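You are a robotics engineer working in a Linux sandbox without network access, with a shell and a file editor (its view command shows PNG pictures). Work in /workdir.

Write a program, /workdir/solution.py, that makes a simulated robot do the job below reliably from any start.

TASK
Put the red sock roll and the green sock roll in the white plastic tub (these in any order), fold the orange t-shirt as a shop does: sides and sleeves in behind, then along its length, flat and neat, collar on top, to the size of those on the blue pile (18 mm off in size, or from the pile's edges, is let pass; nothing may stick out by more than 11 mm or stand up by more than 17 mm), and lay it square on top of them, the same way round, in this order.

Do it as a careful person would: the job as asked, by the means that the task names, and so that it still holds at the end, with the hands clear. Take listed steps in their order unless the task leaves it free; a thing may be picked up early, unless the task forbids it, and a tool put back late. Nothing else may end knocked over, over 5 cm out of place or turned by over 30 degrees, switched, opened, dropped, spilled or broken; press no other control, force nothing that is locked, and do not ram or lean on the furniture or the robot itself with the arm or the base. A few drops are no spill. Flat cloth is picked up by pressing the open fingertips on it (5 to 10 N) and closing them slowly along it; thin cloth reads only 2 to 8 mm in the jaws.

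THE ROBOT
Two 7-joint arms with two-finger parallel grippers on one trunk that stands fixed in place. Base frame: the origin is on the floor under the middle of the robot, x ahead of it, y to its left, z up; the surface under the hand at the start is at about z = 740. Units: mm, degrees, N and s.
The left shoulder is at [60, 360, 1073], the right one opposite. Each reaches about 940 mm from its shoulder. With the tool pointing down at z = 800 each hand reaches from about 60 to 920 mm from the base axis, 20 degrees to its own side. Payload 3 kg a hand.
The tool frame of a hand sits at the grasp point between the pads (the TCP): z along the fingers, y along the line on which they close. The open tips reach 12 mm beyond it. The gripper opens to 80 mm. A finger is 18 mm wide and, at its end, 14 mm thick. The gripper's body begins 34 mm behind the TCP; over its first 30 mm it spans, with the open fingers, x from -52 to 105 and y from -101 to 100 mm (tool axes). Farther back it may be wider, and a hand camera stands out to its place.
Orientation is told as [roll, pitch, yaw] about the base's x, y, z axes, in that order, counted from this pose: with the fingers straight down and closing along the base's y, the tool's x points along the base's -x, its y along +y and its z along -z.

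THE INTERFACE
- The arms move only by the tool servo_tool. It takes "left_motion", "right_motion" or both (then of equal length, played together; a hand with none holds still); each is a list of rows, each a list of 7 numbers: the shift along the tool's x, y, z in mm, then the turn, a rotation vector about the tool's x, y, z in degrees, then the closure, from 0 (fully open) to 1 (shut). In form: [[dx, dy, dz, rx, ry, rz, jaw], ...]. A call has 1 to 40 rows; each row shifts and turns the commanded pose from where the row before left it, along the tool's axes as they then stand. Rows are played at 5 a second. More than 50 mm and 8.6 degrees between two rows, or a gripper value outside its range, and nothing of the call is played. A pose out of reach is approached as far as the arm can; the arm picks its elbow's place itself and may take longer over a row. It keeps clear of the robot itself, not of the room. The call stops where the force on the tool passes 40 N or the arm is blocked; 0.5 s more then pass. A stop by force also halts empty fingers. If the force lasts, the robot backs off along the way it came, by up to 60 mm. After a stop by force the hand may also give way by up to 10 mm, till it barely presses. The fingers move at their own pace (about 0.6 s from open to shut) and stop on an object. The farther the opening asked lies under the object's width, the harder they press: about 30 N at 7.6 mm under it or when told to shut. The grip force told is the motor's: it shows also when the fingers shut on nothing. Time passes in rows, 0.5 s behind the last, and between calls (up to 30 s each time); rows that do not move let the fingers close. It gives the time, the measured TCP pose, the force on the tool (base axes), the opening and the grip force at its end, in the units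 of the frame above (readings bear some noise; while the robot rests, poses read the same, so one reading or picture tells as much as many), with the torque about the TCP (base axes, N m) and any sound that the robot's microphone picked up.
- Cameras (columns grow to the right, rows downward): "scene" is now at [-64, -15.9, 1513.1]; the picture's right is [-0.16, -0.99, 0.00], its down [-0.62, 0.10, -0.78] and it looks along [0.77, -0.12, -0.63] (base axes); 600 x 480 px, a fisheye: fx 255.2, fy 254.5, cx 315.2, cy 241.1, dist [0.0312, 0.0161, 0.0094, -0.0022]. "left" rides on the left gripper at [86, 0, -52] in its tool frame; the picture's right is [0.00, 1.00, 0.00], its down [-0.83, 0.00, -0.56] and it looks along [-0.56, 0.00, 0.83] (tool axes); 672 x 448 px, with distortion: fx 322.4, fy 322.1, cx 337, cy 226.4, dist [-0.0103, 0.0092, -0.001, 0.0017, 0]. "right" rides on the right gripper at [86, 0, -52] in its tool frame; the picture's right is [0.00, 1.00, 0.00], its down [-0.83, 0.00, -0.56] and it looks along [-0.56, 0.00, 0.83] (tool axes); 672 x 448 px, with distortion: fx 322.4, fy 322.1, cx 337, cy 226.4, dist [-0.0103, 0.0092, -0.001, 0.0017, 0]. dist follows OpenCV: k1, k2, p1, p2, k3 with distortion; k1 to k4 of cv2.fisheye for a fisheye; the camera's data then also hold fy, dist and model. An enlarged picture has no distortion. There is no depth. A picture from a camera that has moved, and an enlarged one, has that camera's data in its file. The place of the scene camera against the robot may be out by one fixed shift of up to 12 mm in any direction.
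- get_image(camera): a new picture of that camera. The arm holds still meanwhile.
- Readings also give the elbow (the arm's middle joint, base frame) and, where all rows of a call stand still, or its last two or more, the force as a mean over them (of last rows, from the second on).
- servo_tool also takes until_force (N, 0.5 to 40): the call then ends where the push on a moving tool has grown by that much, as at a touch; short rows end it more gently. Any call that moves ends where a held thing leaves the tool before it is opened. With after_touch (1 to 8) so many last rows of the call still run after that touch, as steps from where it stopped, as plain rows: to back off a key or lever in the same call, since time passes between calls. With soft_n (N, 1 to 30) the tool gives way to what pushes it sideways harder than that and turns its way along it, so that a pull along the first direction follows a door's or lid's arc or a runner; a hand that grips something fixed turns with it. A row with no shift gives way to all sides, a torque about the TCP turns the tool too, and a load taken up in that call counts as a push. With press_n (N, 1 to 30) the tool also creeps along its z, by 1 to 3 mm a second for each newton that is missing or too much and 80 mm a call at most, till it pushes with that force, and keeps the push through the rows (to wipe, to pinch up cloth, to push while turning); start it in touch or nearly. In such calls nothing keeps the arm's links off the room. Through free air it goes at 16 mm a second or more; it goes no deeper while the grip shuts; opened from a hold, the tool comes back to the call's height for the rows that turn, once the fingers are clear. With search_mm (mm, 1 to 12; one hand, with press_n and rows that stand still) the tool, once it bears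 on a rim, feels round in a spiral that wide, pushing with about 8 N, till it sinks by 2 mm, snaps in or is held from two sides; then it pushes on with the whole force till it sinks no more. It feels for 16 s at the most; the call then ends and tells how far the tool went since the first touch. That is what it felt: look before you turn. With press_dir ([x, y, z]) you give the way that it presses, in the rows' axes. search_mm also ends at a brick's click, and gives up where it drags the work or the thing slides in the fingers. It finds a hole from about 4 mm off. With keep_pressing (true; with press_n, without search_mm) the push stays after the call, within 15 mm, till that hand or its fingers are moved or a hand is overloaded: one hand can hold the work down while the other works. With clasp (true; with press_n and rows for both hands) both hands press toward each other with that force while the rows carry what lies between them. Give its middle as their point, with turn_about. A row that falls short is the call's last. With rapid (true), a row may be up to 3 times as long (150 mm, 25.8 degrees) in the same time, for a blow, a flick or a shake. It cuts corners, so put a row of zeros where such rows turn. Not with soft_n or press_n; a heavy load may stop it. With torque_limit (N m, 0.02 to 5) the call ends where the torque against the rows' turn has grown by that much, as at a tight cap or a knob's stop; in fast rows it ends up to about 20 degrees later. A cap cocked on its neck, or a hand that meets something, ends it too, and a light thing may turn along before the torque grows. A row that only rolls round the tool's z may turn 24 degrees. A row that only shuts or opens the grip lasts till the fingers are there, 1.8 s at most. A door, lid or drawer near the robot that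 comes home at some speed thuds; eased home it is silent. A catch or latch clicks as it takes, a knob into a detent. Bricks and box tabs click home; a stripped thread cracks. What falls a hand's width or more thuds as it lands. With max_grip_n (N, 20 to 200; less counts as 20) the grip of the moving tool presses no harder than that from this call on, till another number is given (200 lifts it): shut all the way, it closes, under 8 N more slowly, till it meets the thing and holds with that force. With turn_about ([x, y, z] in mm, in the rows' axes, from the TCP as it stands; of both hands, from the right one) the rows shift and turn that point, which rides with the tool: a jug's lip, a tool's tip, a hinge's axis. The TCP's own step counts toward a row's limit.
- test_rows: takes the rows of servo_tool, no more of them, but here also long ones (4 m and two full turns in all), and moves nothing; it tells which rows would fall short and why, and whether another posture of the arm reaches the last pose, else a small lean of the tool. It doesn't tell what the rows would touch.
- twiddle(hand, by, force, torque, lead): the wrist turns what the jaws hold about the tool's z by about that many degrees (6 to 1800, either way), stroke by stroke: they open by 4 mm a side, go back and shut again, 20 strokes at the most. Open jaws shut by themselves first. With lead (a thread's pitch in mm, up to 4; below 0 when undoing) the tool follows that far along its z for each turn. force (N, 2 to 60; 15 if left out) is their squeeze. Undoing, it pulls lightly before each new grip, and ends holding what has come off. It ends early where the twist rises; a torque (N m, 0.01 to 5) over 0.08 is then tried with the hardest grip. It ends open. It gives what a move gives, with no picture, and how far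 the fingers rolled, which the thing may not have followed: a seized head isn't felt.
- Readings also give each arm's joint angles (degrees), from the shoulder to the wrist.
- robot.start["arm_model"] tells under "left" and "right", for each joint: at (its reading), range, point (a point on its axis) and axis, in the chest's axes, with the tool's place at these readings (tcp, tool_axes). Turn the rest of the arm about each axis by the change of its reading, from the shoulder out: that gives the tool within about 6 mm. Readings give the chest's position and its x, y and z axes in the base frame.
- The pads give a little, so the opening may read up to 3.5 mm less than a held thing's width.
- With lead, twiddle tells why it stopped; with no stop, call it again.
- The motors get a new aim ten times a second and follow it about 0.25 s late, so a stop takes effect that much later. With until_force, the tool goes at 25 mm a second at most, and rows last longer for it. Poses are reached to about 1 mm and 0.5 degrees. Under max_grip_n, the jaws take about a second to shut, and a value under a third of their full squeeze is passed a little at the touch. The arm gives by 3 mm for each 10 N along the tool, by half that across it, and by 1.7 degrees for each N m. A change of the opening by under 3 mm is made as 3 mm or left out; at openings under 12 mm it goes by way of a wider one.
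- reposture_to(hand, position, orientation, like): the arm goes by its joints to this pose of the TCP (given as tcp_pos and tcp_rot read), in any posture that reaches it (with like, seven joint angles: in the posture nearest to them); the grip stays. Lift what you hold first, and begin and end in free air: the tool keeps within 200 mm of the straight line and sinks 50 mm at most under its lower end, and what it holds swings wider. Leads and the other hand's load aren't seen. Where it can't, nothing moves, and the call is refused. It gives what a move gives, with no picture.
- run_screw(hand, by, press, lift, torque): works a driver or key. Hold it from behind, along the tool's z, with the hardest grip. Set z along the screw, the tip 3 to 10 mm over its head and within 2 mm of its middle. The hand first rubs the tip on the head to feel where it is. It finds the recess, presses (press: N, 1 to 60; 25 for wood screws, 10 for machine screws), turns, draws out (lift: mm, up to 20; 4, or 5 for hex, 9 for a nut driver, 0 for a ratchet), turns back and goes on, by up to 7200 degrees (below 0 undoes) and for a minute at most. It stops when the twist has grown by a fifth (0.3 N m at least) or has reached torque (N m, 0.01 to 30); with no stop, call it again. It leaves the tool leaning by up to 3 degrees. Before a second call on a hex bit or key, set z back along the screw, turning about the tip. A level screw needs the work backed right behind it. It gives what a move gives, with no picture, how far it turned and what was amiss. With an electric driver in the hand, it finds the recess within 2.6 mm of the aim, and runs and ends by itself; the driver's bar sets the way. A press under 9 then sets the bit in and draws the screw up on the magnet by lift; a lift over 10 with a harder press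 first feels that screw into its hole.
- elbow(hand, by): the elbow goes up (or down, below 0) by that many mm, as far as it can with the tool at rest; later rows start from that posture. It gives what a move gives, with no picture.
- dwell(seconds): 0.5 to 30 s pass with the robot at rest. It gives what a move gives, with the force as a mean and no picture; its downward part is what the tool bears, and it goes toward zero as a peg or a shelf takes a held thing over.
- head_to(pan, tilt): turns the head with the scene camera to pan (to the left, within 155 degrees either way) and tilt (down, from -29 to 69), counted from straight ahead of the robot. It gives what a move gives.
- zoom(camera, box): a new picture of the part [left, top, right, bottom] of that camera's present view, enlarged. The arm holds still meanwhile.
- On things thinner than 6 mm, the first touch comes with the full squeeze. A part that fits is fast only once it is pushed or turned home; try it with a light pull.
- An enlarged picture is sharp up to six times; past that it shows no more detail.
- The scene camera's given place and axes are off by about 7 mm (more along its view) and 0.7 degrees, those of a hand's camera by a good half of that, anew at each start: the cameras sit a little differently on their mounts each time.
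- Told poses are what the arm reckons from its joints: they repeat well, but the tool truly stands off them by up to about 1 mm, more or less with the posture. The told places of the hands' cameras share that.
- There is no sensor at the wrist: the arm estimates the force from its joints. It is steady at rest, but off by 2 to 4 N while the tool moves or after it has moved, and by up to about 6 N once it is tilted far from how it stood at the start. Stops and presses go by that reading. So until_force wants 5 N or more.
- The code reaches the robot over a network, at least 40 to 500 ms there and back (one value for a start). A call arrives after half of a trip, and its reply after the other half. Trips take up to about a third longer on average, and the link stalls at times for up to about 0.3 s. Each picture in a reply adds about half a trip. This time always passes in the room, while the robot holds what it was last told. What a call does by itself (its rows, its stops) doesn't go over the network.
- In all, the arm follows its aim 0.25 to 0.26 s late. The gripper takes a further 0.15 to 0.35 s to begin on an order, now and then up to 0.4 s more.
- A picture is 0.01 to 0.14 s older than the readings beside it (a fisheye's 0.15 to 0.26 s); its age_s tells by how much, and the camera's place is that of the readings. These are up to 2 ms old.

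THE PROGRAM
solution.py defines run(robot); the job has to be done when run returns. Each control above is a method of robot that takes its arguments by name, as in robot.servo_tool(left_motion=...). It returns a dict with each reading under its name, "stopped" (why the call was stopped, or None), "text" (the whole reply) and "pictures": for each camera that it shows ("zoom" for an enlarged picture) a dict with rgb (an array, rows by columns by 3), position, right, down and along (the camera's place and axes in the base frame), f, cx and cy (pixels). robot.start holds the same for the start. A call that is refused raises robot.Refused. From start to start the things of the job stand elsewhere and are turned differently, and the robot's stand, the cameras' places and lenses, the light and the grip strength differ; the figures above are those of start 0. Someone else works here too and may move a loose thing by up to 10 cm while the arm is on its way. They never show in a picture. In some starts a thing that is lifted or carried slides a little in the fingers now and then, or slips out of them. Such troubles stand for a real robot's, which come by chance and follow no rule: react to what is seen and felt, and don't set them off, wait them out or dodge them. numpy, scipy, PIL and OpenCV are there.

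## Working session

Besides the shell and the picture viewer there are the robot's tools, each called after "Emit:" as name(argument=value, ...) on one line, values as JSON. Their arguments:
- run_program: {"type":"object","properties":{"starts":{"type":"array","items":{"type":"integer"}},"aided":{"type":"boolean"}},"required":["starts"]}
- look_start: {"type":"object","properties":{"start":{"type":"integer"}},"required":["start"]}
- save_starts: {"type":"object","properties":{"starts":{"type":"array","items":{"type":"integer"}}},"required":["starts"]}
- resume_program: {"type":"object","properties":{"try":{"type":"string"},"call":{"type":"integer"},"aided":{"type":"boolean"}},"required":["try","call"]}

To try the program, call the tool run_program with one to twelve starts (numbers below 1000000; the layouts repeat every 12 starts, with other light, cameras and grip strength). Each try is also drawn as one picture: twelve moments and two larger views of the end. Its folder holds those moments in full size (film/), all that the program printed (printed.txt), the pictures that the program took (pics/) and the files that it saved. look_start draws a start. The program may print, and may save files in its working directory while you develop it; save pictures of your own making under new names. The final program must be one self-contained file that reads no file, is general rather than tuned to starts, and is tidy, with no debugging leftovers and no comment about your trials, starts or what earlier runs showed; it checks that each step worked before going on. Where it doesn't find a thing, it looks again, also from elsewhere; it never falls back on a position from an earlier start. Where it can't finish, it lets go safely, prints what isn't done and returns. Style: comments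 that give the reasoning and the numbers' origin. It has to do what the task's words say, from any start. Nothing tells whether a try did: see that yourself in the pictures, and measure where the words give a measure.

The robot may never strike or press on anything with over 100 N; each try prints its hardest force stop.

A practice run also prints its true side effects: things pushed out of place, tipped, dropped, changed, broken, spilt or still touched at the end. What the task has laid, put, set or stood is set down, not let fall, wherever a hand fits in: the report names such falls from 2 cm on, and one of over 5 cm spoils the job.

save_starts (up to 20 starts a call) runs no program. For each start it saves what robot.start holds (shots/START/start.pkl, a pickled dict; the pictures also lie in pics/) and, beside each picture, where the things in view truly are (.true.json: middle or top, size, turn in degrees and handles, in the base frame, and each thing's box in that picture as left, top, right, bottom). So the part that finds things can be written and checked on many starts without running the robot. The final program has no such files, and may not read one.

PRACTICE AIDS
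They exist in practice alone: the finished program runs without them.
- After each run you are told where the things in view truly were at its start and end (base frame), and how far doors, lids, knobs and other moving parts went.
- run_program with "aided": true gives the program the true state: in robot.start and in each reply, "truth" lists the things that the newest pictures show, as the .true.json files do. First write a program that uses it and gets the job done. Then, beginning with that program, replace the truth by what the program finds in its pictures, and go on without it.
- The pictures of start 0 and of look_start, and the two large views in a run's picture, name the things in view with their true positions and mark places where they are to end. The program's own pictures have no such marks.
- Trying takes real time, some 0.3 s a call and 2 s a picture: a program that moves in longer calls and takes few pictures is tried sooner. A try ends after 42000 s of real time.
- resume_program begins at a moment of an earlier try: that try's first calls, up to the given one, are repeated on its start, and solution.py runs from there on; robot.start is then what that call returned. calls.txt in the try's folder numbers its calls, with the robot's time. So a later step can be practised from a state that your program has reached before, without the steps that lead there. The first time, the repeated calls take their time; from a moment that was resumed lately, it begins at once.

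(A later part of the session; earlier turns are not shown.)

```bash
cd /workdir && ls && wc -l src/*.py
```

```text
__pycache__
build.sh
colstat.py
dev.py
ed.py
fake.py
kin.py
layouts.py
mkstate.py
mont.py
packet.py
pics
pk.py
planview.py
pv9.py
runs
shots
show.py
sim
solution.py
src
src_v1
src_v2
src_v3
src_v4
src_v5
src_v6
stage.py
start0
t1.py
t_e.py
t_edges.py
t_face.py
t_face2.py
t_fail.py
t_fake7.py
t_find.py
t_fit.py
t_hang.py
t_probe.py
t_reach.py
t_sock.py
t_tub.py
t_wood.py
view
    76 src/a_head.py
   174 src/b_arms.py
   117 src/base0.py
   234 src/c_vision.py
   166 src/d_cell.py
   106 src/e_socks.py
   127 src/f_outline.py
    99 src/g_cloth.py
   192 src/h_open.py
   160 src/i_fold.py
    64 src/spy.py
     1 src/starts.py
     3 src/state.py
    16 src/x1.py
    49 src/x10.py
    47 src/x11.py
    23 src/x12.py
    37 src/x13.py
    19 src/x2.py
    36 src/x3.py
    58 src/x4.py
    32 src/x5.py
    43 src/x6.py
    45 src/x7.py
    47 src/x8.py
    74 src/x9.py
  2045 total
```

```bash
cd /workdir && cat src/a_head.py src/b_arms.py
```

```text
"""Put two sock rolls in the tub, fold the orange t-shirt and lay it on the blue pile."""
import cv2
import numpy as np
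from scipy.ndimage import binary_fill_holes, map_coordinates
from scipy.optimize import least_squares
from scipy.spatial.transform import Rotation

HANDS = ("left", "right")
OTHER = {"left": "right", "right": "left"}
SIDE = {"left": 1.0, "right": -1.0}           # sign of the arm's side along the base's y

TABLE = 740.0                                 # height of the top, from the robot's description
TIPS = 12.0                                   # the finger tips reach this far beyond the TCP
SHUT = 0.0                                    # jaw openings are given in mm throughout
OPEN = 80.0


class Trouble(Exception):
    """A step did not work and there is no safe way to go on with it."""


class Lost(Exception):
    """The shirt is out of reach for good."""


def unit(v):
    v = np.asarray(v, float)
    return v / (np.linalg.norm(v) + 1e-9)


def heading(degrees):
    return np.array([np.cos(np.radians(degrees)), np.sin(np.radians(degrees))])


def bearing(v):
    return float(np.degrees(np.arctan2(v[1], v[0])))


def across(v):
    """The flat vector a quarter turn to the left of v."""
    return np.array([-v[1], v[0]], float)


def wrap(degrees, period=360.0):
    return (degrees + period / 2) % period - period / 2


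class Box:
    """An upright box on the table: middle, bearing of its length, length, width, top height."""

    def __init__(self, middle, turn, length, width, top):
        self.middle, self.turn = np.asarray(middle, float), turn
        self.length, self.width, self.top = length, width, top

    def moved(self, middle, turn):
        return Box(middle, turn, self.length, self.width, self.top)

    def turned_like(self, turn):
        """The same box, with the side that points nearest to that bearing counted as its length."""
        quarters = round((turn - self.turn) / 90)
        sides = (self.width, self.length) if quarters % 2 else (self.length, self.width)
        return Box(self.middle, self.turn + 90 * quarters, *sides, self.top)

    def local(self, points):
        d = np.asarray(points, float)[..., :2] - self.middle
        return d @ heading(self.turn), d @ across(heading(self.turn))

    def gap(self, points):
        """Flat distance of points from the box, below zero inside it."""
        a, b = self.local(points)
        a, b = np.abs(a) - self.length / 2, np.abs(b) - self.width / 2
        return np.hypot(np.maximum(a, 0), np.maximum(b, 0)) + np.minimum(np.maximum(a, b), 0)

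    def corners(self):
        a, b = heading(self.turn) * self.length / 2, across(heading(self.turn)) * self.width / 2
        return self.middle + np.array([a + b, a - b, -a - b, -a + b])


# ---------------------------------------------------------------- arms
# A pose is [x, y, z, yaw, lean x, lean y, opening]. The place is that between the finger tips.
# The fingers point down, are turned by yaw about the vertical, and their tips are then swung by
# the lean (degrees) toward that flat direction. Unlike a rotation matrix this keeps count of
# which way round the wrist is wound. The camera is on the side opposite to heading(yaw).

DOWN = np.diag([-1.0, 1.0, -1.0])             # tool axes with the fingers down and yaw 0
ROW_SHIFT, ROW_TURN = 47.0, 8.3               # just under the limits of a row, 50 mm and 8.6 degrees
# From the arm model: the wrist centre lies 219 mm behind the tips and 88 mm to the side, and is
# 719 mm from the shoulder with the elbow straight. The margin keeps the elbow a little bent.
WRIST_BACK, WRIST_ASIDE, WRIST_REACH = 219.0, 88.0, 706.0


def shoulder(hand):
    return np.array([60.0, 360.0 * SIDE[hand], 1073.0])


def pose(xy, z, yaw=0.0, opening=OPEN, lean=(0.0, 0.0)):
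    return np.array([xy[0], xy[1], z, yaw, lean[0], lean[1], opening], float)


def changed(p, xy=None, z=None, yaw=None, opening=None, lean=None):
    """A copy of pose p with the named parts replaced."""
    return pose(p[:2] if xy is None else xy, p[2] if z is None else z, p[3] if yaw is None else yaw,
                p[6] if opening is None else opening, p[4:6] if lean is None else lean)


def swing(lean):
    return Rotation.from_rotvec([lean[1], -lean[0], 0.0], degrees=True).as_matrix()


def tool_axes(p):
    return swing(p[4:6]) @ Rotation.from_euler("z", p[3], degrees=True).as_matrix() @ DOWN


def tcp(p):
    return p[:3] - TIPS * tool_axes(p)[:, 2]


def wrist_distance(hand, p):
    along = tool_axes(p)[:, 2]
    out = p[:3] - WRIST_BACK * along - shoulder(hand)
    return np.linalg.norm(out - WRIST_ASIDE * unit(out - (out @ along) * along))


def reachable(hand, p, front=0.0):
    """Pose p, leaned away from the shoulder as the arm's length needs.

    It is raised if the gripper's body would then touch the table, which begins at x = front.
    """
    away = unit(p[:2] - shoulder(hand)[:2])
    for extra in range(71):
        q = changed(p, lean=p[4:6] + extra * away)
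        if wrist_distance(hand, q) <= WRIST_REACH:
            body = body_points(q)
            return changed(q, z=q[2] + TABLE + 4 - body[body[:, 0] > front - 25, 2].min(initial=TABLE + 4))
    raise Trouble("the %s hand cannot reach %s" % (hand, np.round(p[:3])))


def yaw_fits(hand, xy, yaw):
    """The last joint turns 209 degrees one way and 119 the other, counted from the arm's plane."""
    turn = (yaw - bearing(np.asarray(xy) - shoulder(hand)[:2])) * SIDE[hand]
    return -197.0 < turn < 107.0


# The underside of the gripper's body and of its camera, in the tool's axes.
BODY = np.array([(x, y, -34.0) for x in (-34, 0, 34) for y in np.linspace(-101, 101, 9)]
                + [(-52, y, -50.0) for y in (-40, 0, 40)]
                + [(x, y, -34.0) for x in (65, 85, 105) for y in (-25, 0, 25)])


def body_points(p):
    return tcp(p) + BODY @ tool_axes(p).T


def clearance(p, boxes):
    """Least distance of the hand, but for its tips, from the table and from the boxes on it."""
    fingers = [(x, s * (p[6] / 2 + d), z) for x in (-10, 10) for s in (-1, 1) for d, z in ((16, 0.0), (32, -22.0))]
    points = tcp(p) + np.vstack([BODY, fingers]) @ tool_axes(p).T
    least = points[:, 2].min() - TABLE
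    for box in boxes:
        least = min(least, np.maximum(box.gap(points), points[:, 2] - box.top).min())
    return least


class Arms:
    """Moves both hands through poses given in the base frame."""

    def __init__(self, robot):
        self.robot = robot
        self.now = robot.start
        self.front = 0.0                      # x of the table's front edge, once it is known
        self.yaw = {h: 0.0 for h in HANDS}
        self.opening = {h: min(self.width(h), OPEN) for h in HANDS}

    def width(self, hand):
        return self.now[hand + "_width"]

    def force(self, hand):
        return np.array(self.now[hand + "_ft_force"], float)

    def holds(self, hand):
        """Cloth reads 2 to 8 mm in shut jaws, empty ones read 0."""
        return self.opening[hand] == SHUT and self.width(hand) > 0.8

    def at(self, hand):
        """The measured pose, with the opening last asked for."""
        axes = Rotation.from_euler("xyz", self.now[hand + "_tcp_rot"], degrees=True).as_matrix() @ DOWN
        lean = unit(axes[:2, 2]) * np.degrees(np.arccos(np.clip(-axes[2, 2], -1, 1)))
        yaw = bearing((swing(lean).T @ axes @ DOWN)[:2, 0])
        yaw = self.yaw[hand] + wrap(yaw - self.yaw[hand])
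        return np.array([*(self.now[hand + "_tcp_pos"] + TIPS * axes[:, 2]), yaw, *lean, self.opening[hand]])

    def _rows(self, hand, poses):
        rows, last = [], self.at(hand)
        for p in poses:
            axes = tool_axes(last)
            turn = Rotation.from_matrix(axes.T @ tool_axes(p)).as_rotvec(degrees=True)
            rows.append([float(v) for v in (*(axes.T @ (tcp(p) - tcp(last))), *turn, np.clip(1 - p[6] / OPEN, 0, 1))])
            last = p
        return rows

    def _leg(self, begin, end, rows, speed):
        """Equal steps for all hands from one set of poses to the next, each within a row's limits."""
        for hand in begin:
            rows = max(rows, int(np.ceil(np.linalg.norm(end[hand][:3] - begin[hand][:3]) / speed)))
        while True:
            steps = {}
            for hand in begin:
                line = [begin[hand] + (end[hand] - begin[hand]) * k / rows for k in range(rows + 1)]
                steps[hand] = [line[0]] + [reachable(hand, p, self.front) for p in line[1:]]
            turn = max(np.degrees(Rotation.from_matrix(tool_axes(p).T @ tool_axes(q)).magnitude())
                       for s in steps.values() for p, q in zip(s, s[1:]))
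            wound = max(abs(end[h][3] - begin[h][3]) / rows for h in begin)
            if max(turn, wound) <= ROW_TURN or rows > 60:
                return {hand: s[1:] for hand, s in steps.items()}
            rows += 1

    def go(self, *legs, **options):
        """Play legs, each {hand: pose} with an optional "speed" (mm a row) or least number of "rows".

        A hand that a leg does not name stays where it is. Returns False if a call was cut short.
        """
        hands = [h for h in HANDS if any(h in leg for leg in legs)]
        path = {h: [] for h in hands}
        last = {h: self.at(h) for h in hands}
        for leg in legs:
            end = {h: leg.get(h, last[h]) for h in hands}
            steps = self._leg(last, end, leg.get("rows", 1), leg.get("speed", ROW_SHIFT))
            for hand in hands:
                path[hand] += steps[hand]
                last[hand] = steps[hand][-1]
        for k in range(0, len(path[hands[0]]), 40):
            part = {h: path[h][k:k + 40] for h in hands}
            self.now = self.robot.servo_tool(**{h + "_motion": self._rows(h, part[h]) for h in hands}, **options)
            off = {h: np.linalg.norm([tcp(p) - self.now[h + "_tcp_pos"] for p in part[h]], axis=1) for h in hands}
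            cut = bool(self.now["stopped"]) or "out of reach" in self.now["text"]
            reached = int(np.argmin(sum(off.values()))) if cut else -1
            for hand in hands:
                self.yaw[hand], self.opening[hand] = part[hand][reached][3], round(part[hand][reached][6], 3)
            if cut:
                return False
        return True

    def must(self, *legs, **options):
        if not self.go(*legs, **options):
            raise Trouble("a move was cut short: %s" % (self.now["stopped"] or "out of reach"))

    def raise_elbows(self):
        """The elbows drift from move to move. At their highest they leave the most room between the arms."""
        for hand in HANDS:
            self.now = self.robot.elbow(hand=hand, by=200)
```

```bash
cd /workdir && cat src/c_vision.py src/d_cell.py
```

```text
# ---------------------------------------------------------------- seeing
# Pictures are redrawn as plans: views from straight above of a level plane, GRID mm to a pixel,
# with the far side up and the robot's left on the left.

GRID = 1.5
PLAN_X = 1270.0 - GRID * np.arange(560)
PLAN_Y = 750.0 - GRID * np.arange(1060)


def project(picture, points):
    """Column and row at which points of the base frame appear in a picture."""
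    d = np.asarray(points, float) - picture["position"]
    depth = np.maximum(d @ picture["along"], 1e-6)
    x, y = d @ picture["right"] / depth, d @ picture["down"] / depth
    if picture.get("model") == "fisheye":
        r = np.hypot(x, y) + 1e-9
        t, k = np.arctan(r), picture["dist"]
        s = t * (1 + k[0] * t ** 2 + k[1] * t ** 4 + k[2] * t ** 6 + k[3] * t ** 8) / r
        x, y = x * s, y * s
    elif "dist" in picture:
        k1, k2, p1, p2, k3 = picture["dist"]
        r2 = np.minimum(x * x + y * y, 4.0)
        s = 1 + k1 * r2 + k2 * r2 ** 2 + k3 * r2 ** 3
        x, y = (x * s + 2 * p1 * x * y + p2 * (r2 + 2 * x * x), y * s + p1 * (r2 + 2 * y * y) + 2 * p2 * x * y)
    return picture["cx"] + picture["f"] * x, picture["cy"] + picture.get("fy", picture["f"]) * y


def to_base(rows, columns):
    return np.stack([PLAN_X[0] - GRID * np.asarray(rows), PLAN_Y[0] - GRID * np.asarray(columns)], -1)


def to_plan(points):
    """Column and row in a plan of flat points."""
    points = np.asarray(points, float)
    return np.stack([(PLAN_Y[0] - points[..., 1]) / GRID, (PLAN_X[0] - points[..., 0]) / GRID], -1)


def plan(picture, z, layer):
    """A layer (an array the size of the picture) redrawn on the level plane at height z."""
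    grid = np.stack(np.broadcast_arrays(PLAN_X[:, None], PLAN_Y[None, :], z), -1).astype(np.float32)
    u, v = project(picture, grid)
    return cv2.remap(layer, u.astype(np.float32), v.astype(np.float32), cv2.INTER_LINEAR)


def unhidden(picture):
    """Pixels of a hand camera that its own open fingers, low on both sides, cannot cover."""
    v, u = np.indices(picture["rgb"].shape[:2])
    down, aside = (v - picture["cy"]) / picture["f"], np.abs(u - picture["cx"]) / picture["f"]
    return (down < 0.245) | (aside < 0.32) | (aside > 0.4 + down)


def tints(picture):
    """Log red/green, log blue/green and log brightness, each less that of the wooden top.

    Ratios do not change in a shadow, and taking the wood's off removes the camera's colour cast.
    """
    logs = np.log(cv2.GaussianBlur(picture["rgb"], (0, 0), 0.7).astype(np.float32) + 3)
    t = np.dstack([logs[..., 0] - logs[..., 1], logs[..., 2] - logs[..., 1], logs[..., 1]])
    # The wood is sought among the pixels that show the plane of the top within the arms' reach.
    # Under all casts its ratios lie near 0.22 and -0.33, so the search starts there.
    u, v = project(picture, np.mgrid[560:1100:6, -450:350:6, TABLE:TABLE + 1].reshape(3, -1).T)
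    seen = (u >= 0) & (u < t.shape[1]) & (v >= 0) & (v < t.shape[0])
    some, wood = t[v[seen].astype(int), u[seen].astype(int)], np.array([0.22, -0.33, 4.8])
    for spread in (0.13, 0.09, 0.06):
        near = (np.abs(some[:, :2] - wood[:2]).max(1) < spread) & (some[:, 2] > 4.0)
        if near.sum() > 50:
            wood = np.median(some[near], axis=0)
    return t - wood.astype(np.float32)


def coloured(picture, colour):
    """Mask of a colour. The bounds lie about half way between its tints and the wood's (0, 0)."""
    red, blue, light = np.moveaxis(tints(picture), -1, 0)
    if colour == "orange":                    # tints about (0.16, -0.41)
        mask = (red - blue > 0.27) & (blue < -0.14) & (red > -0.02) & (red < 0.45) & (light > -2.0)
    elif colour == "red":                     # (0.73, 0.23)
        mask = (red > 0.42) & (light > -1.8)
    elif colour == "green":                   # (-0.66, -0.15)
        mask = (red < -0.3) & (blue < 0.12) & (red + blue < -0.35) & (light > -1.8)
    elif colour == "blue":                    # (-0.48, 0.6), against grey as well
        mask = (blue - red > 0.72) & (blue > 0.35)
    elif colour == "wood":
        mask = (np.abs(red) < 0.13) & (np.abs(blue) < 0.14) & (light > -1.0)
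    else:                                     # white or grey, (-0.2, 0.25)
        mask = (blue - red > 0.2) & (blue - red < 0.72) & (blue > 0.08) & (light > -1.6)
    return mask.astype(np.float32)


def patches(mask, least):
    """The connected patches of a plan mask with at least that area (mm2), largest first."""
    count, labels, stats, _ = cv2.connectedComponentsWithStats(mask.astype(np.uint8), connectivity=4)
    order = sorted(range(1, count), key=lambda k: -stats[k, cv2.CC_STAT_AREA])
    return [labels == k for k in order if stats[k, cv2.CC_STAT_AREA] * GRID ** 2 >= least]


def points_of(mask):
    return to_base(*np.nonzero(mask))


def opened(mask, size):
    disc = cv2.getStructuringElement(cv2.MORPH_ELLIPSE, (size, size))
    return cv2.morphologyEx(mask.astype(np.uint8), cv2.MORPH_OPEN, disc) > 0


def box_round(points, top):
    middle, (a, b), turn = cv2.minAreaRect(points.astype(np.float32))
    return Box(middle, wrap(turn if a >= b else turn + 90, 180), max(a, b) + GRID, min(a, b) + GRID, top)


# Colour, the lowest and highest level of its outline, its top, its rough length and width, and by
# what share these may be off. A roll is oval, so its width depends on how it lies.
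THINGS = {
    "red sock roll": ("red", 754.0, 770.0, 785.0, 66.0, 42.0, 0.4),
    "green sock roll": ("green", 754.0, 770.0, 785.0, 66.0, 42.0, 0.4),
    "tub": ("grey", 750.0, 785.0, 785.0, 182.0, 129.0, 0.25),
    "basket": ("grey", 750.0, 800.0, 800.0, 310.0, 234.0, 0.15),
    "pile": ("blue", 750.0, 776.0, 781.0, 226.0, 205.0, 0.25),
    "full pile": ("blue", 750.0, 790.0, 781.0, 240.0, 214.0, 0.45),
}
# What lies in or on a thing belongs to its footprint.
CONTENTS = {"basket": ("orange",), "tub": ("red", "green"), "full pile": ("orange",)}


def find_box(picture, name, left_edge=np.inf):
    """The footprint of a thing that is wholly in view, or None.

    Redrawn at its top's height, a thing's sides smear toward the camera; redrawn at its foot's,
    away from it. What both plans share is the footprint. Past the table's left edge lies the room,
    which is as grey as the basket.
    """
    colour, low, high, top, length, width, leeway = THINGS[name]
    mask, clear = coloured(picture, colour), unhidden(picture).astype(np.float32)
    for content in CONTENTS.get(name, ()):
        mask = np.maximum(mask, cv2.dilate(coloured(picture, content), np.ones((5, 5))))
    shared = (plan(picture, low, mask * clear) > 0.5) & (plan(picture, high, mask * clear) > 0.5) & (PLAN_Y < left_edge)
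    unseen = np.minimum(plan(picture, low, clear), plan(picture, high, clear)) < 0.5
    unseen = cv2.dilate(unseen.astype(np.uint8), np.ones((5, 5))) > 0
    for patch in patches(opened(binary_fill_holes(shared), 19 if name == "basket" else 3), 0.45 * length * width):
        box = box_round(points_of(patch), top)
        # A thing that touches the edge of the view may be cut off, so its size must fit closely.
        allowed = 0.06 if (patch & unseen).any() else leeway
        if max(abs(box.length / length - 1), abs(box.width / width - 1)) < allowed:
            return box
    return None


def table_edges(picture):
    """The least x and the greatest y of the top, as far as the picture shows it."""
    top = points_of(patches(opened(plan(picture, TABLE, coloured(picture, "wood")) > 0.5, 7), 0.0)[0])
    return np.percentile(top[:, 0], 0.3) - GRID, np.percentile(top[:, 1], 99.85) + GRID


def remounted(picture, error):
    """The picture's camera data corrected by a mount error (shift in mm, turn in degrees; tool axes)."""
    tool = picture["tool"]
    turn = tool @ Rotation.from_rotvec(error[3:], degrees=True).as_matrix() @ tool.T
    return dict(picture, position=picture["position"] + tool @ error[:3],
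                **{axis: turn @ picture[axis] for axis in ("right", "down", "along")})


def wood_grain(picture):
    """The grain of the bare top in the plan, and where it can be trusted."""
    t = tints(picture)
    bare = (np.abs(t[..., :2]).max(-1) < 0.16) & unhidden(picture)
    bare = cv2.morphologyEx(bare.astype(np.uint8), cv2.MORPH_CLOSE, np.ones((3, 3)))
    light = plan(picture, TABLE, np.ascontiguousarray(t[..., 2]))
    trusted = cv2.erode((plan(picture, TABLE, bare.astype(np.float32)) > 0.9).astype(np.uint8), np.ones((13, 13)))
    return (cv2.GaussianBlur(light, (0, 0), 0.8) - cv2.GaussianBlur(light, (0, 0), 4.0)) * trusted, trusted


def grain_matches(first, second, half=22, search=18):
    """Pairs of flat points that show the same spot of grain in two plans, with how sharply they fit."""
    (grain, trusted), (other, also) = first, second
    share = cv2.blur((trusted & also).astype(np.float32), (2 * half + 1, 2 * half + 1))
    edge, pairs = half + search, []
    for i in range(edge, share.shape[0] - edge, half):
        for j in range(edge, share.shape[1] - edge, half):
            if share[i, j] < 0.9:
                continue
            score = cv2.matchTemplate(other[i - edge:i + edge + 1, j - edge:j + edge + 1],
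                                      grain[i - half:i + half + 1, j - half:j + half + 1], cv2.TM_CCORR_NORMED)
            r, c = np.unravel_index(np.argmax(score), score.shape)
            if score[r, c] < 0.4 or min(r, c) == 0 or max(r, c) == 2 * search:
                continue
            # A parabola through the peak gives its place between pixels and its sharpness.
            before, after = np.array([score[r - 1, c], score[r, c - 1]]), np.array([score[r + 1, c], score[r, c + 1]])
            bend = 2 * score[r, c] - before - after + 1e-6
            shift = np.array([r, c]) - search + (after - before) / (2 * bend)
            pairs.append((to_base(i, j), to_base(i + shift[0], j + shift[1]), np.sqrt(bend)))
    return pairs


def mount_errors(pictures):
    """Each hand camera's error on its mount, from views of the top with the wrists turned differently.

    The told places are off by about 4 mm and 0.4 degrees, which is over 10 mm on the table. The
    true mounts are those with which all views put each spot of grain in the same place.
    """
    part = {"left": slice(0, 6), "right": slice(6, 12)}
    likely = np.tile([4.0] * 3 + [0.4] * 3, 2)
    errors = np.zeros(12)
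    for search in (18, 5):
        views = [remounted(p, errors[part[p["hand"]]]) for p in pictures]
        grains = [wood_grain(v) for v in views]
        links = []
        for a in range(len(views)):
            for b in range(a):
                pairs = grain_matches(grains[a], grains[b], search=search)
                if pairs:
                    here, there, weight = map(np.array, zip(*pairs))
                    rays = [(np.c_[flat, np.full(len(flat), TABLE)] - views[k]["position"]) @ camera_axes(views[k])
                            for k, flat in ((a, here), (b, there))]
                    links.append((a, b, *rays, weight))
        if not links:
            break

        def misfit(trial):
            cameras = [remounted(p, trial[part[p["hand"]]]) for p in pictures]
            rest = [(on_table(cameras[a], ra) - on_table(cameras[b], rb)) * w * 3 for a, b, ra, rb, w in links]
            return np.concatenate([r.ravel() for r in rest] + [trial / likely])

        errors = least_squares(misfit, errors, loss="cauchy" if search < 10 else "soft_l1", x_scale=likely).x
    return {hand: errors[part[hand]] for hand in HANDS}


def camera_axes(picture):
    return np.stack([picture["right"], picture["down"], picture["along"]], 1)


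def on_table(picture, rays):
    rays = rays @ camera_axes(picture).T
    return picture["position"][:2] + rays[:, :2] * ((TABLE - picture["position"][2]) / rays[:, 2:])


# ---------------------------------------------------------------- the work place

CLEAR = TABLE + 115                           # tips at this height pass over all that is on the table


class Cell:
    """The robot at its table: its arms, its corrected cameras and what it has found there."""

    def __init__(self, robot):
        self.robot = robot
        self.arms = Arms(robot)
        self.errors = {h: np.zeros(6) for h in HANDS}
        self.boxes = {}                       # where the things are now
        self.home = {}                        # where those were that have been pushed aside
        self.front = None                     # x of the table's front edge
        self.left_edge = np.inf               # y of its left edge
        self.lane = None                      # y of the middle of the shirt when it lies open
        self.hem = None                       # and of its hem

    def picture(self, hand):
        raw = self.robot.get_image(camera=hand)["pictures"][hand]
        return remounted(dict(raw, hand=hand, tool=tool_axes(self.arms.at(hand))), self.errors[hand])

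    def parked(self, hand):
        """High on the hand's own side, out of the other's way."""
        return pose((500.0, 540.0 * SIDE[hand]), TABLE + 290)

    def viewpoint(self, hand, y, lean=-10.0):
        """Leaned back a little at this height, the camera sees from the table's front edge to x = 930."""
        y = np.clip(y * SIDE[hand], -100.0, 540.0) * SIDE[hand]
        return pose((670.0, y), TABLE + 363, lean=(lean, 0.0))

    def travel(self, **goals):
        """Take empty hands to poses in free air, rising first where they are low."""
        here = {h: self.arms.at(h) for h in goals}
        low = {h: changed(p, z=CLEAR) for h, p in here.items() if p[2] < CLEAR - 5}
        self.arms.must(*([low] if low else []), goals)

    def view(self, hand, y, lean=-10.0):
        goals, other = {hand: self.viewpoint(hand, y, lean)}, OTHER[hand]
        if abs(self.arms.at(other)[1] - goals[hand][1]) < 330 and not self.arms.holds(other):
            goals[other] = self.parked(other)
        self.travel(**goals)
        return self.picture(hand)

    def find(self, name, hand, picture=None):
        """Look for a thing: in the picture at hand, where it was last seen, then along the table."""
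        box = find_box(picture, name, self.left_edge) if picture else None
        places = [(hand, self.boxes[name].middle[1])] if name in self.boxes else []
        places += [(h, y * SIDE[h]) for h in (hand, OTHER[hand]) for y in (330.0, 130.0, 530.0)]
        for h, y in places:
            far = name == "tub" or name in self.boxes and self.boxes[name].middle[0] > 850
            for lean in (14.0, 26.0) if far else (-6.0, -16.0):
                box = box or find_box(self.view(h, y, lean), name, self.left_edge)
        if box is None:
            raise Trouble("the %s was not found" % name)
        if "pile" in name and name in self.boxes:     # its outline does not tell its collar from its sides
            box = box.turned_like(self.boxes[name].turn)
        self.boxes[name] = box
        return box

    def survey(self):
        """Calibrate both hand cameras on the bare middle of the table, then find its edges and the things."""
        pictures = []
        for hand in HANDS:
            side = SIDE[hand]
            for goal in (pose((640.0, 130.0 * side), TABLE + 358, 0.0, lean=(-10.0, 0.0)),
                         pose((660.0, 60.0 * side), TABLE + 218, -90.0 * side),
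                         pose((705.0, 40.0 * side), TABLE + 248, -180.0 * side, lean=(25.0, 0.0))):
                self.arms.must({hand: goal, OTHER[hand]: self.parked(OTHER[hand])})
                pictures.append(self.picture(hand))
        self.errors = mount_errors(pictures)
        self.front = self.arms.front = table_edges(remounted(pictures[0], self.errors["left"]))[0]
        self.travel(**{h: self.viewpoint(h, 350.0 * SIDE[h], -6.0) for h in HANDS})
        picture = self.picture("left")
        self.left_edge = table_edges(picture)[1]
        self.find("basket", "left", picture)
        self.find("pile", "right", self.picture("right"))

    def obstacles(self):
        return [self.boxes[name] for name in ("basket", "pile", "tub") if name in self.boxes]

    def push(self, name, hand, contact, places):
        """Bring the hand against a thing, move that through these places and look where it is.

        contact(box, play) is the hand's pose against the box, or that many mm short of it. Both
        open fingers bear on the thing, 94 mm apart, so that it takes the hand's turn as well.
        """
        box = self.boxes[name]
        self.home.setdefault(name.split()[-1], box)
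        start = contact(box, 18.0)
        self.travel(**{hand: changed(start, z=CLEAR)})
        if self.arms.go({hand: changed(start, z=box.top + 32), "speed": 30}, {hand: start, "speed": 14}):
            legs = [{hand: contact(place, 0.0), "speed": 22} for place in places]
            # A light thing judders as it slides, which can trip the force stop on the way.
            if not self.arms.go({hand: contact(box, 0.0), "speed": 9}, *legs) and len(legs) == 1:
                self.arms.go(*legs)
            here = self.arms.at(hand)
            self.arms.go({hand: changed(here, xy=here[:2] + (contact(places[-1], 12.0) - contact(places[-1], 0.0))[:2])})
            self.boxes[name] = places[-1]
        return self.find(name, hand)

    def move_basket(self, goal, within):
        """Push the empty basket away by its near wall, or draw it back by the inside of that wall."""
        def contact(box, play):
            # Half a finger is 9 mm. The tips reach 22 mm below the rim, so the body stays above it.
            beyond = -7 - play if way[0] > 0 else 20 + play
            return pose(box.middle + (beyond - box.length / 2) * heading(box.turn), box.top - 22, box.turn)

        for _ in range(3):
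            way = goal.middle - self.boxes["basket"].middle
            if np.linalg.norm(way) > within:
                self.push("basket", "left", contact, [goal])

    def push_pile(self, name, face, aside, places):
        """Push the pile by its lower shirt, which carries what lies on it.

        The face is counted in quarter turns from the fold's, and the hand bears on it that far aside.
        """
        # The folded shirts narrow toward the fold, so their sides slant by about 4 degrees.
        slant = (0, 86, 180, -86)[face % 4]
        # The lean keeps all but the tips off the upper layers. The wrist cannot wind so far that
        # the camera is always on the outside, and over the pile it needs more lean.
        flip, lean = (0, 15.0) if min(wrap(p.turn + slant) for p in places) > -45 else (180, 22.0)

        def contact(box, play):
            inward = wrap(box.turn + slant)
            xy = box.middle - ((112 if face % 2 else 124) + play) * heading(inward) + aside * across(heading(inward))
            return pose(xy, TABLE + 11, inward + flip, OPEN, lean * heading(inward))

        return self.push(name, "right", contact, places)

    def turn_pile(self, name, turn, side):
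        """Turn the pile by pushing it in arcs along the table, to the left (side 1) or right (-1).

        It follows an arc of 210 mm radius if the hand bears 40 mm off its middle. Half way the next
        face takes over. A quarter turn takes it 300 mm along, and 35 mm toward the robot on the way left.
        """
        for _ in range(4):
            box = self.boxes[name]
            if abs(turn - box.turn) < 12:
                return
            sense = np.sign(turn - box.turn)
            face = round((90 * side - box.turn - 15 * sense) / 90)
            inward = box.turn + 90 * face
            step = sense * min(abs(turn - box.turn), 50 + 4 * side + sense * (90 * side - inward))
            centre = box.middle + sense * 210 * across(heading(inward))
            self.push_pile(name, face, -sense * 40, [box.moved(centre - sense * 210 * across(heading(inward + t)), box.turn + t)
                                                     for t in np.linspace(0, step, 5)[1:]])

    def slide_pile(self, name, goal, within):
        """Push the pile until it is seen within that many mm of the box goal, and half as many degrees."""
        for _ in range(4):
            box = self.boxes[name]
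            way = goal.middle - box.middle
            if np.linalg.norm(way) < within and abs(goal.turn - box.turn) < within / 2:
                return
            # The far face is out of reach.
            face = max((k for k in range(4) if heading(box.turn + 90 * k)[0] > -0.7), key=lambda k: way @ heading(box.turn + 90 * k))
            inward = heading(goal.turn + 90 * face)
            # It takes a run to steer the pile or to turn it. What is too much is pushed back next.
            run = max(1.5 * abs(way @ across(inward)), 2.5 * abs(goal.turn - box.turn))
            extra = max(0.0, run - way @ inward) if abs(inward[1]) > 0.7 else 0.0
            self.push_pile(name, face, 0.0, [goal.moved(goal.middle + extra * inward, goal.turn)])
```

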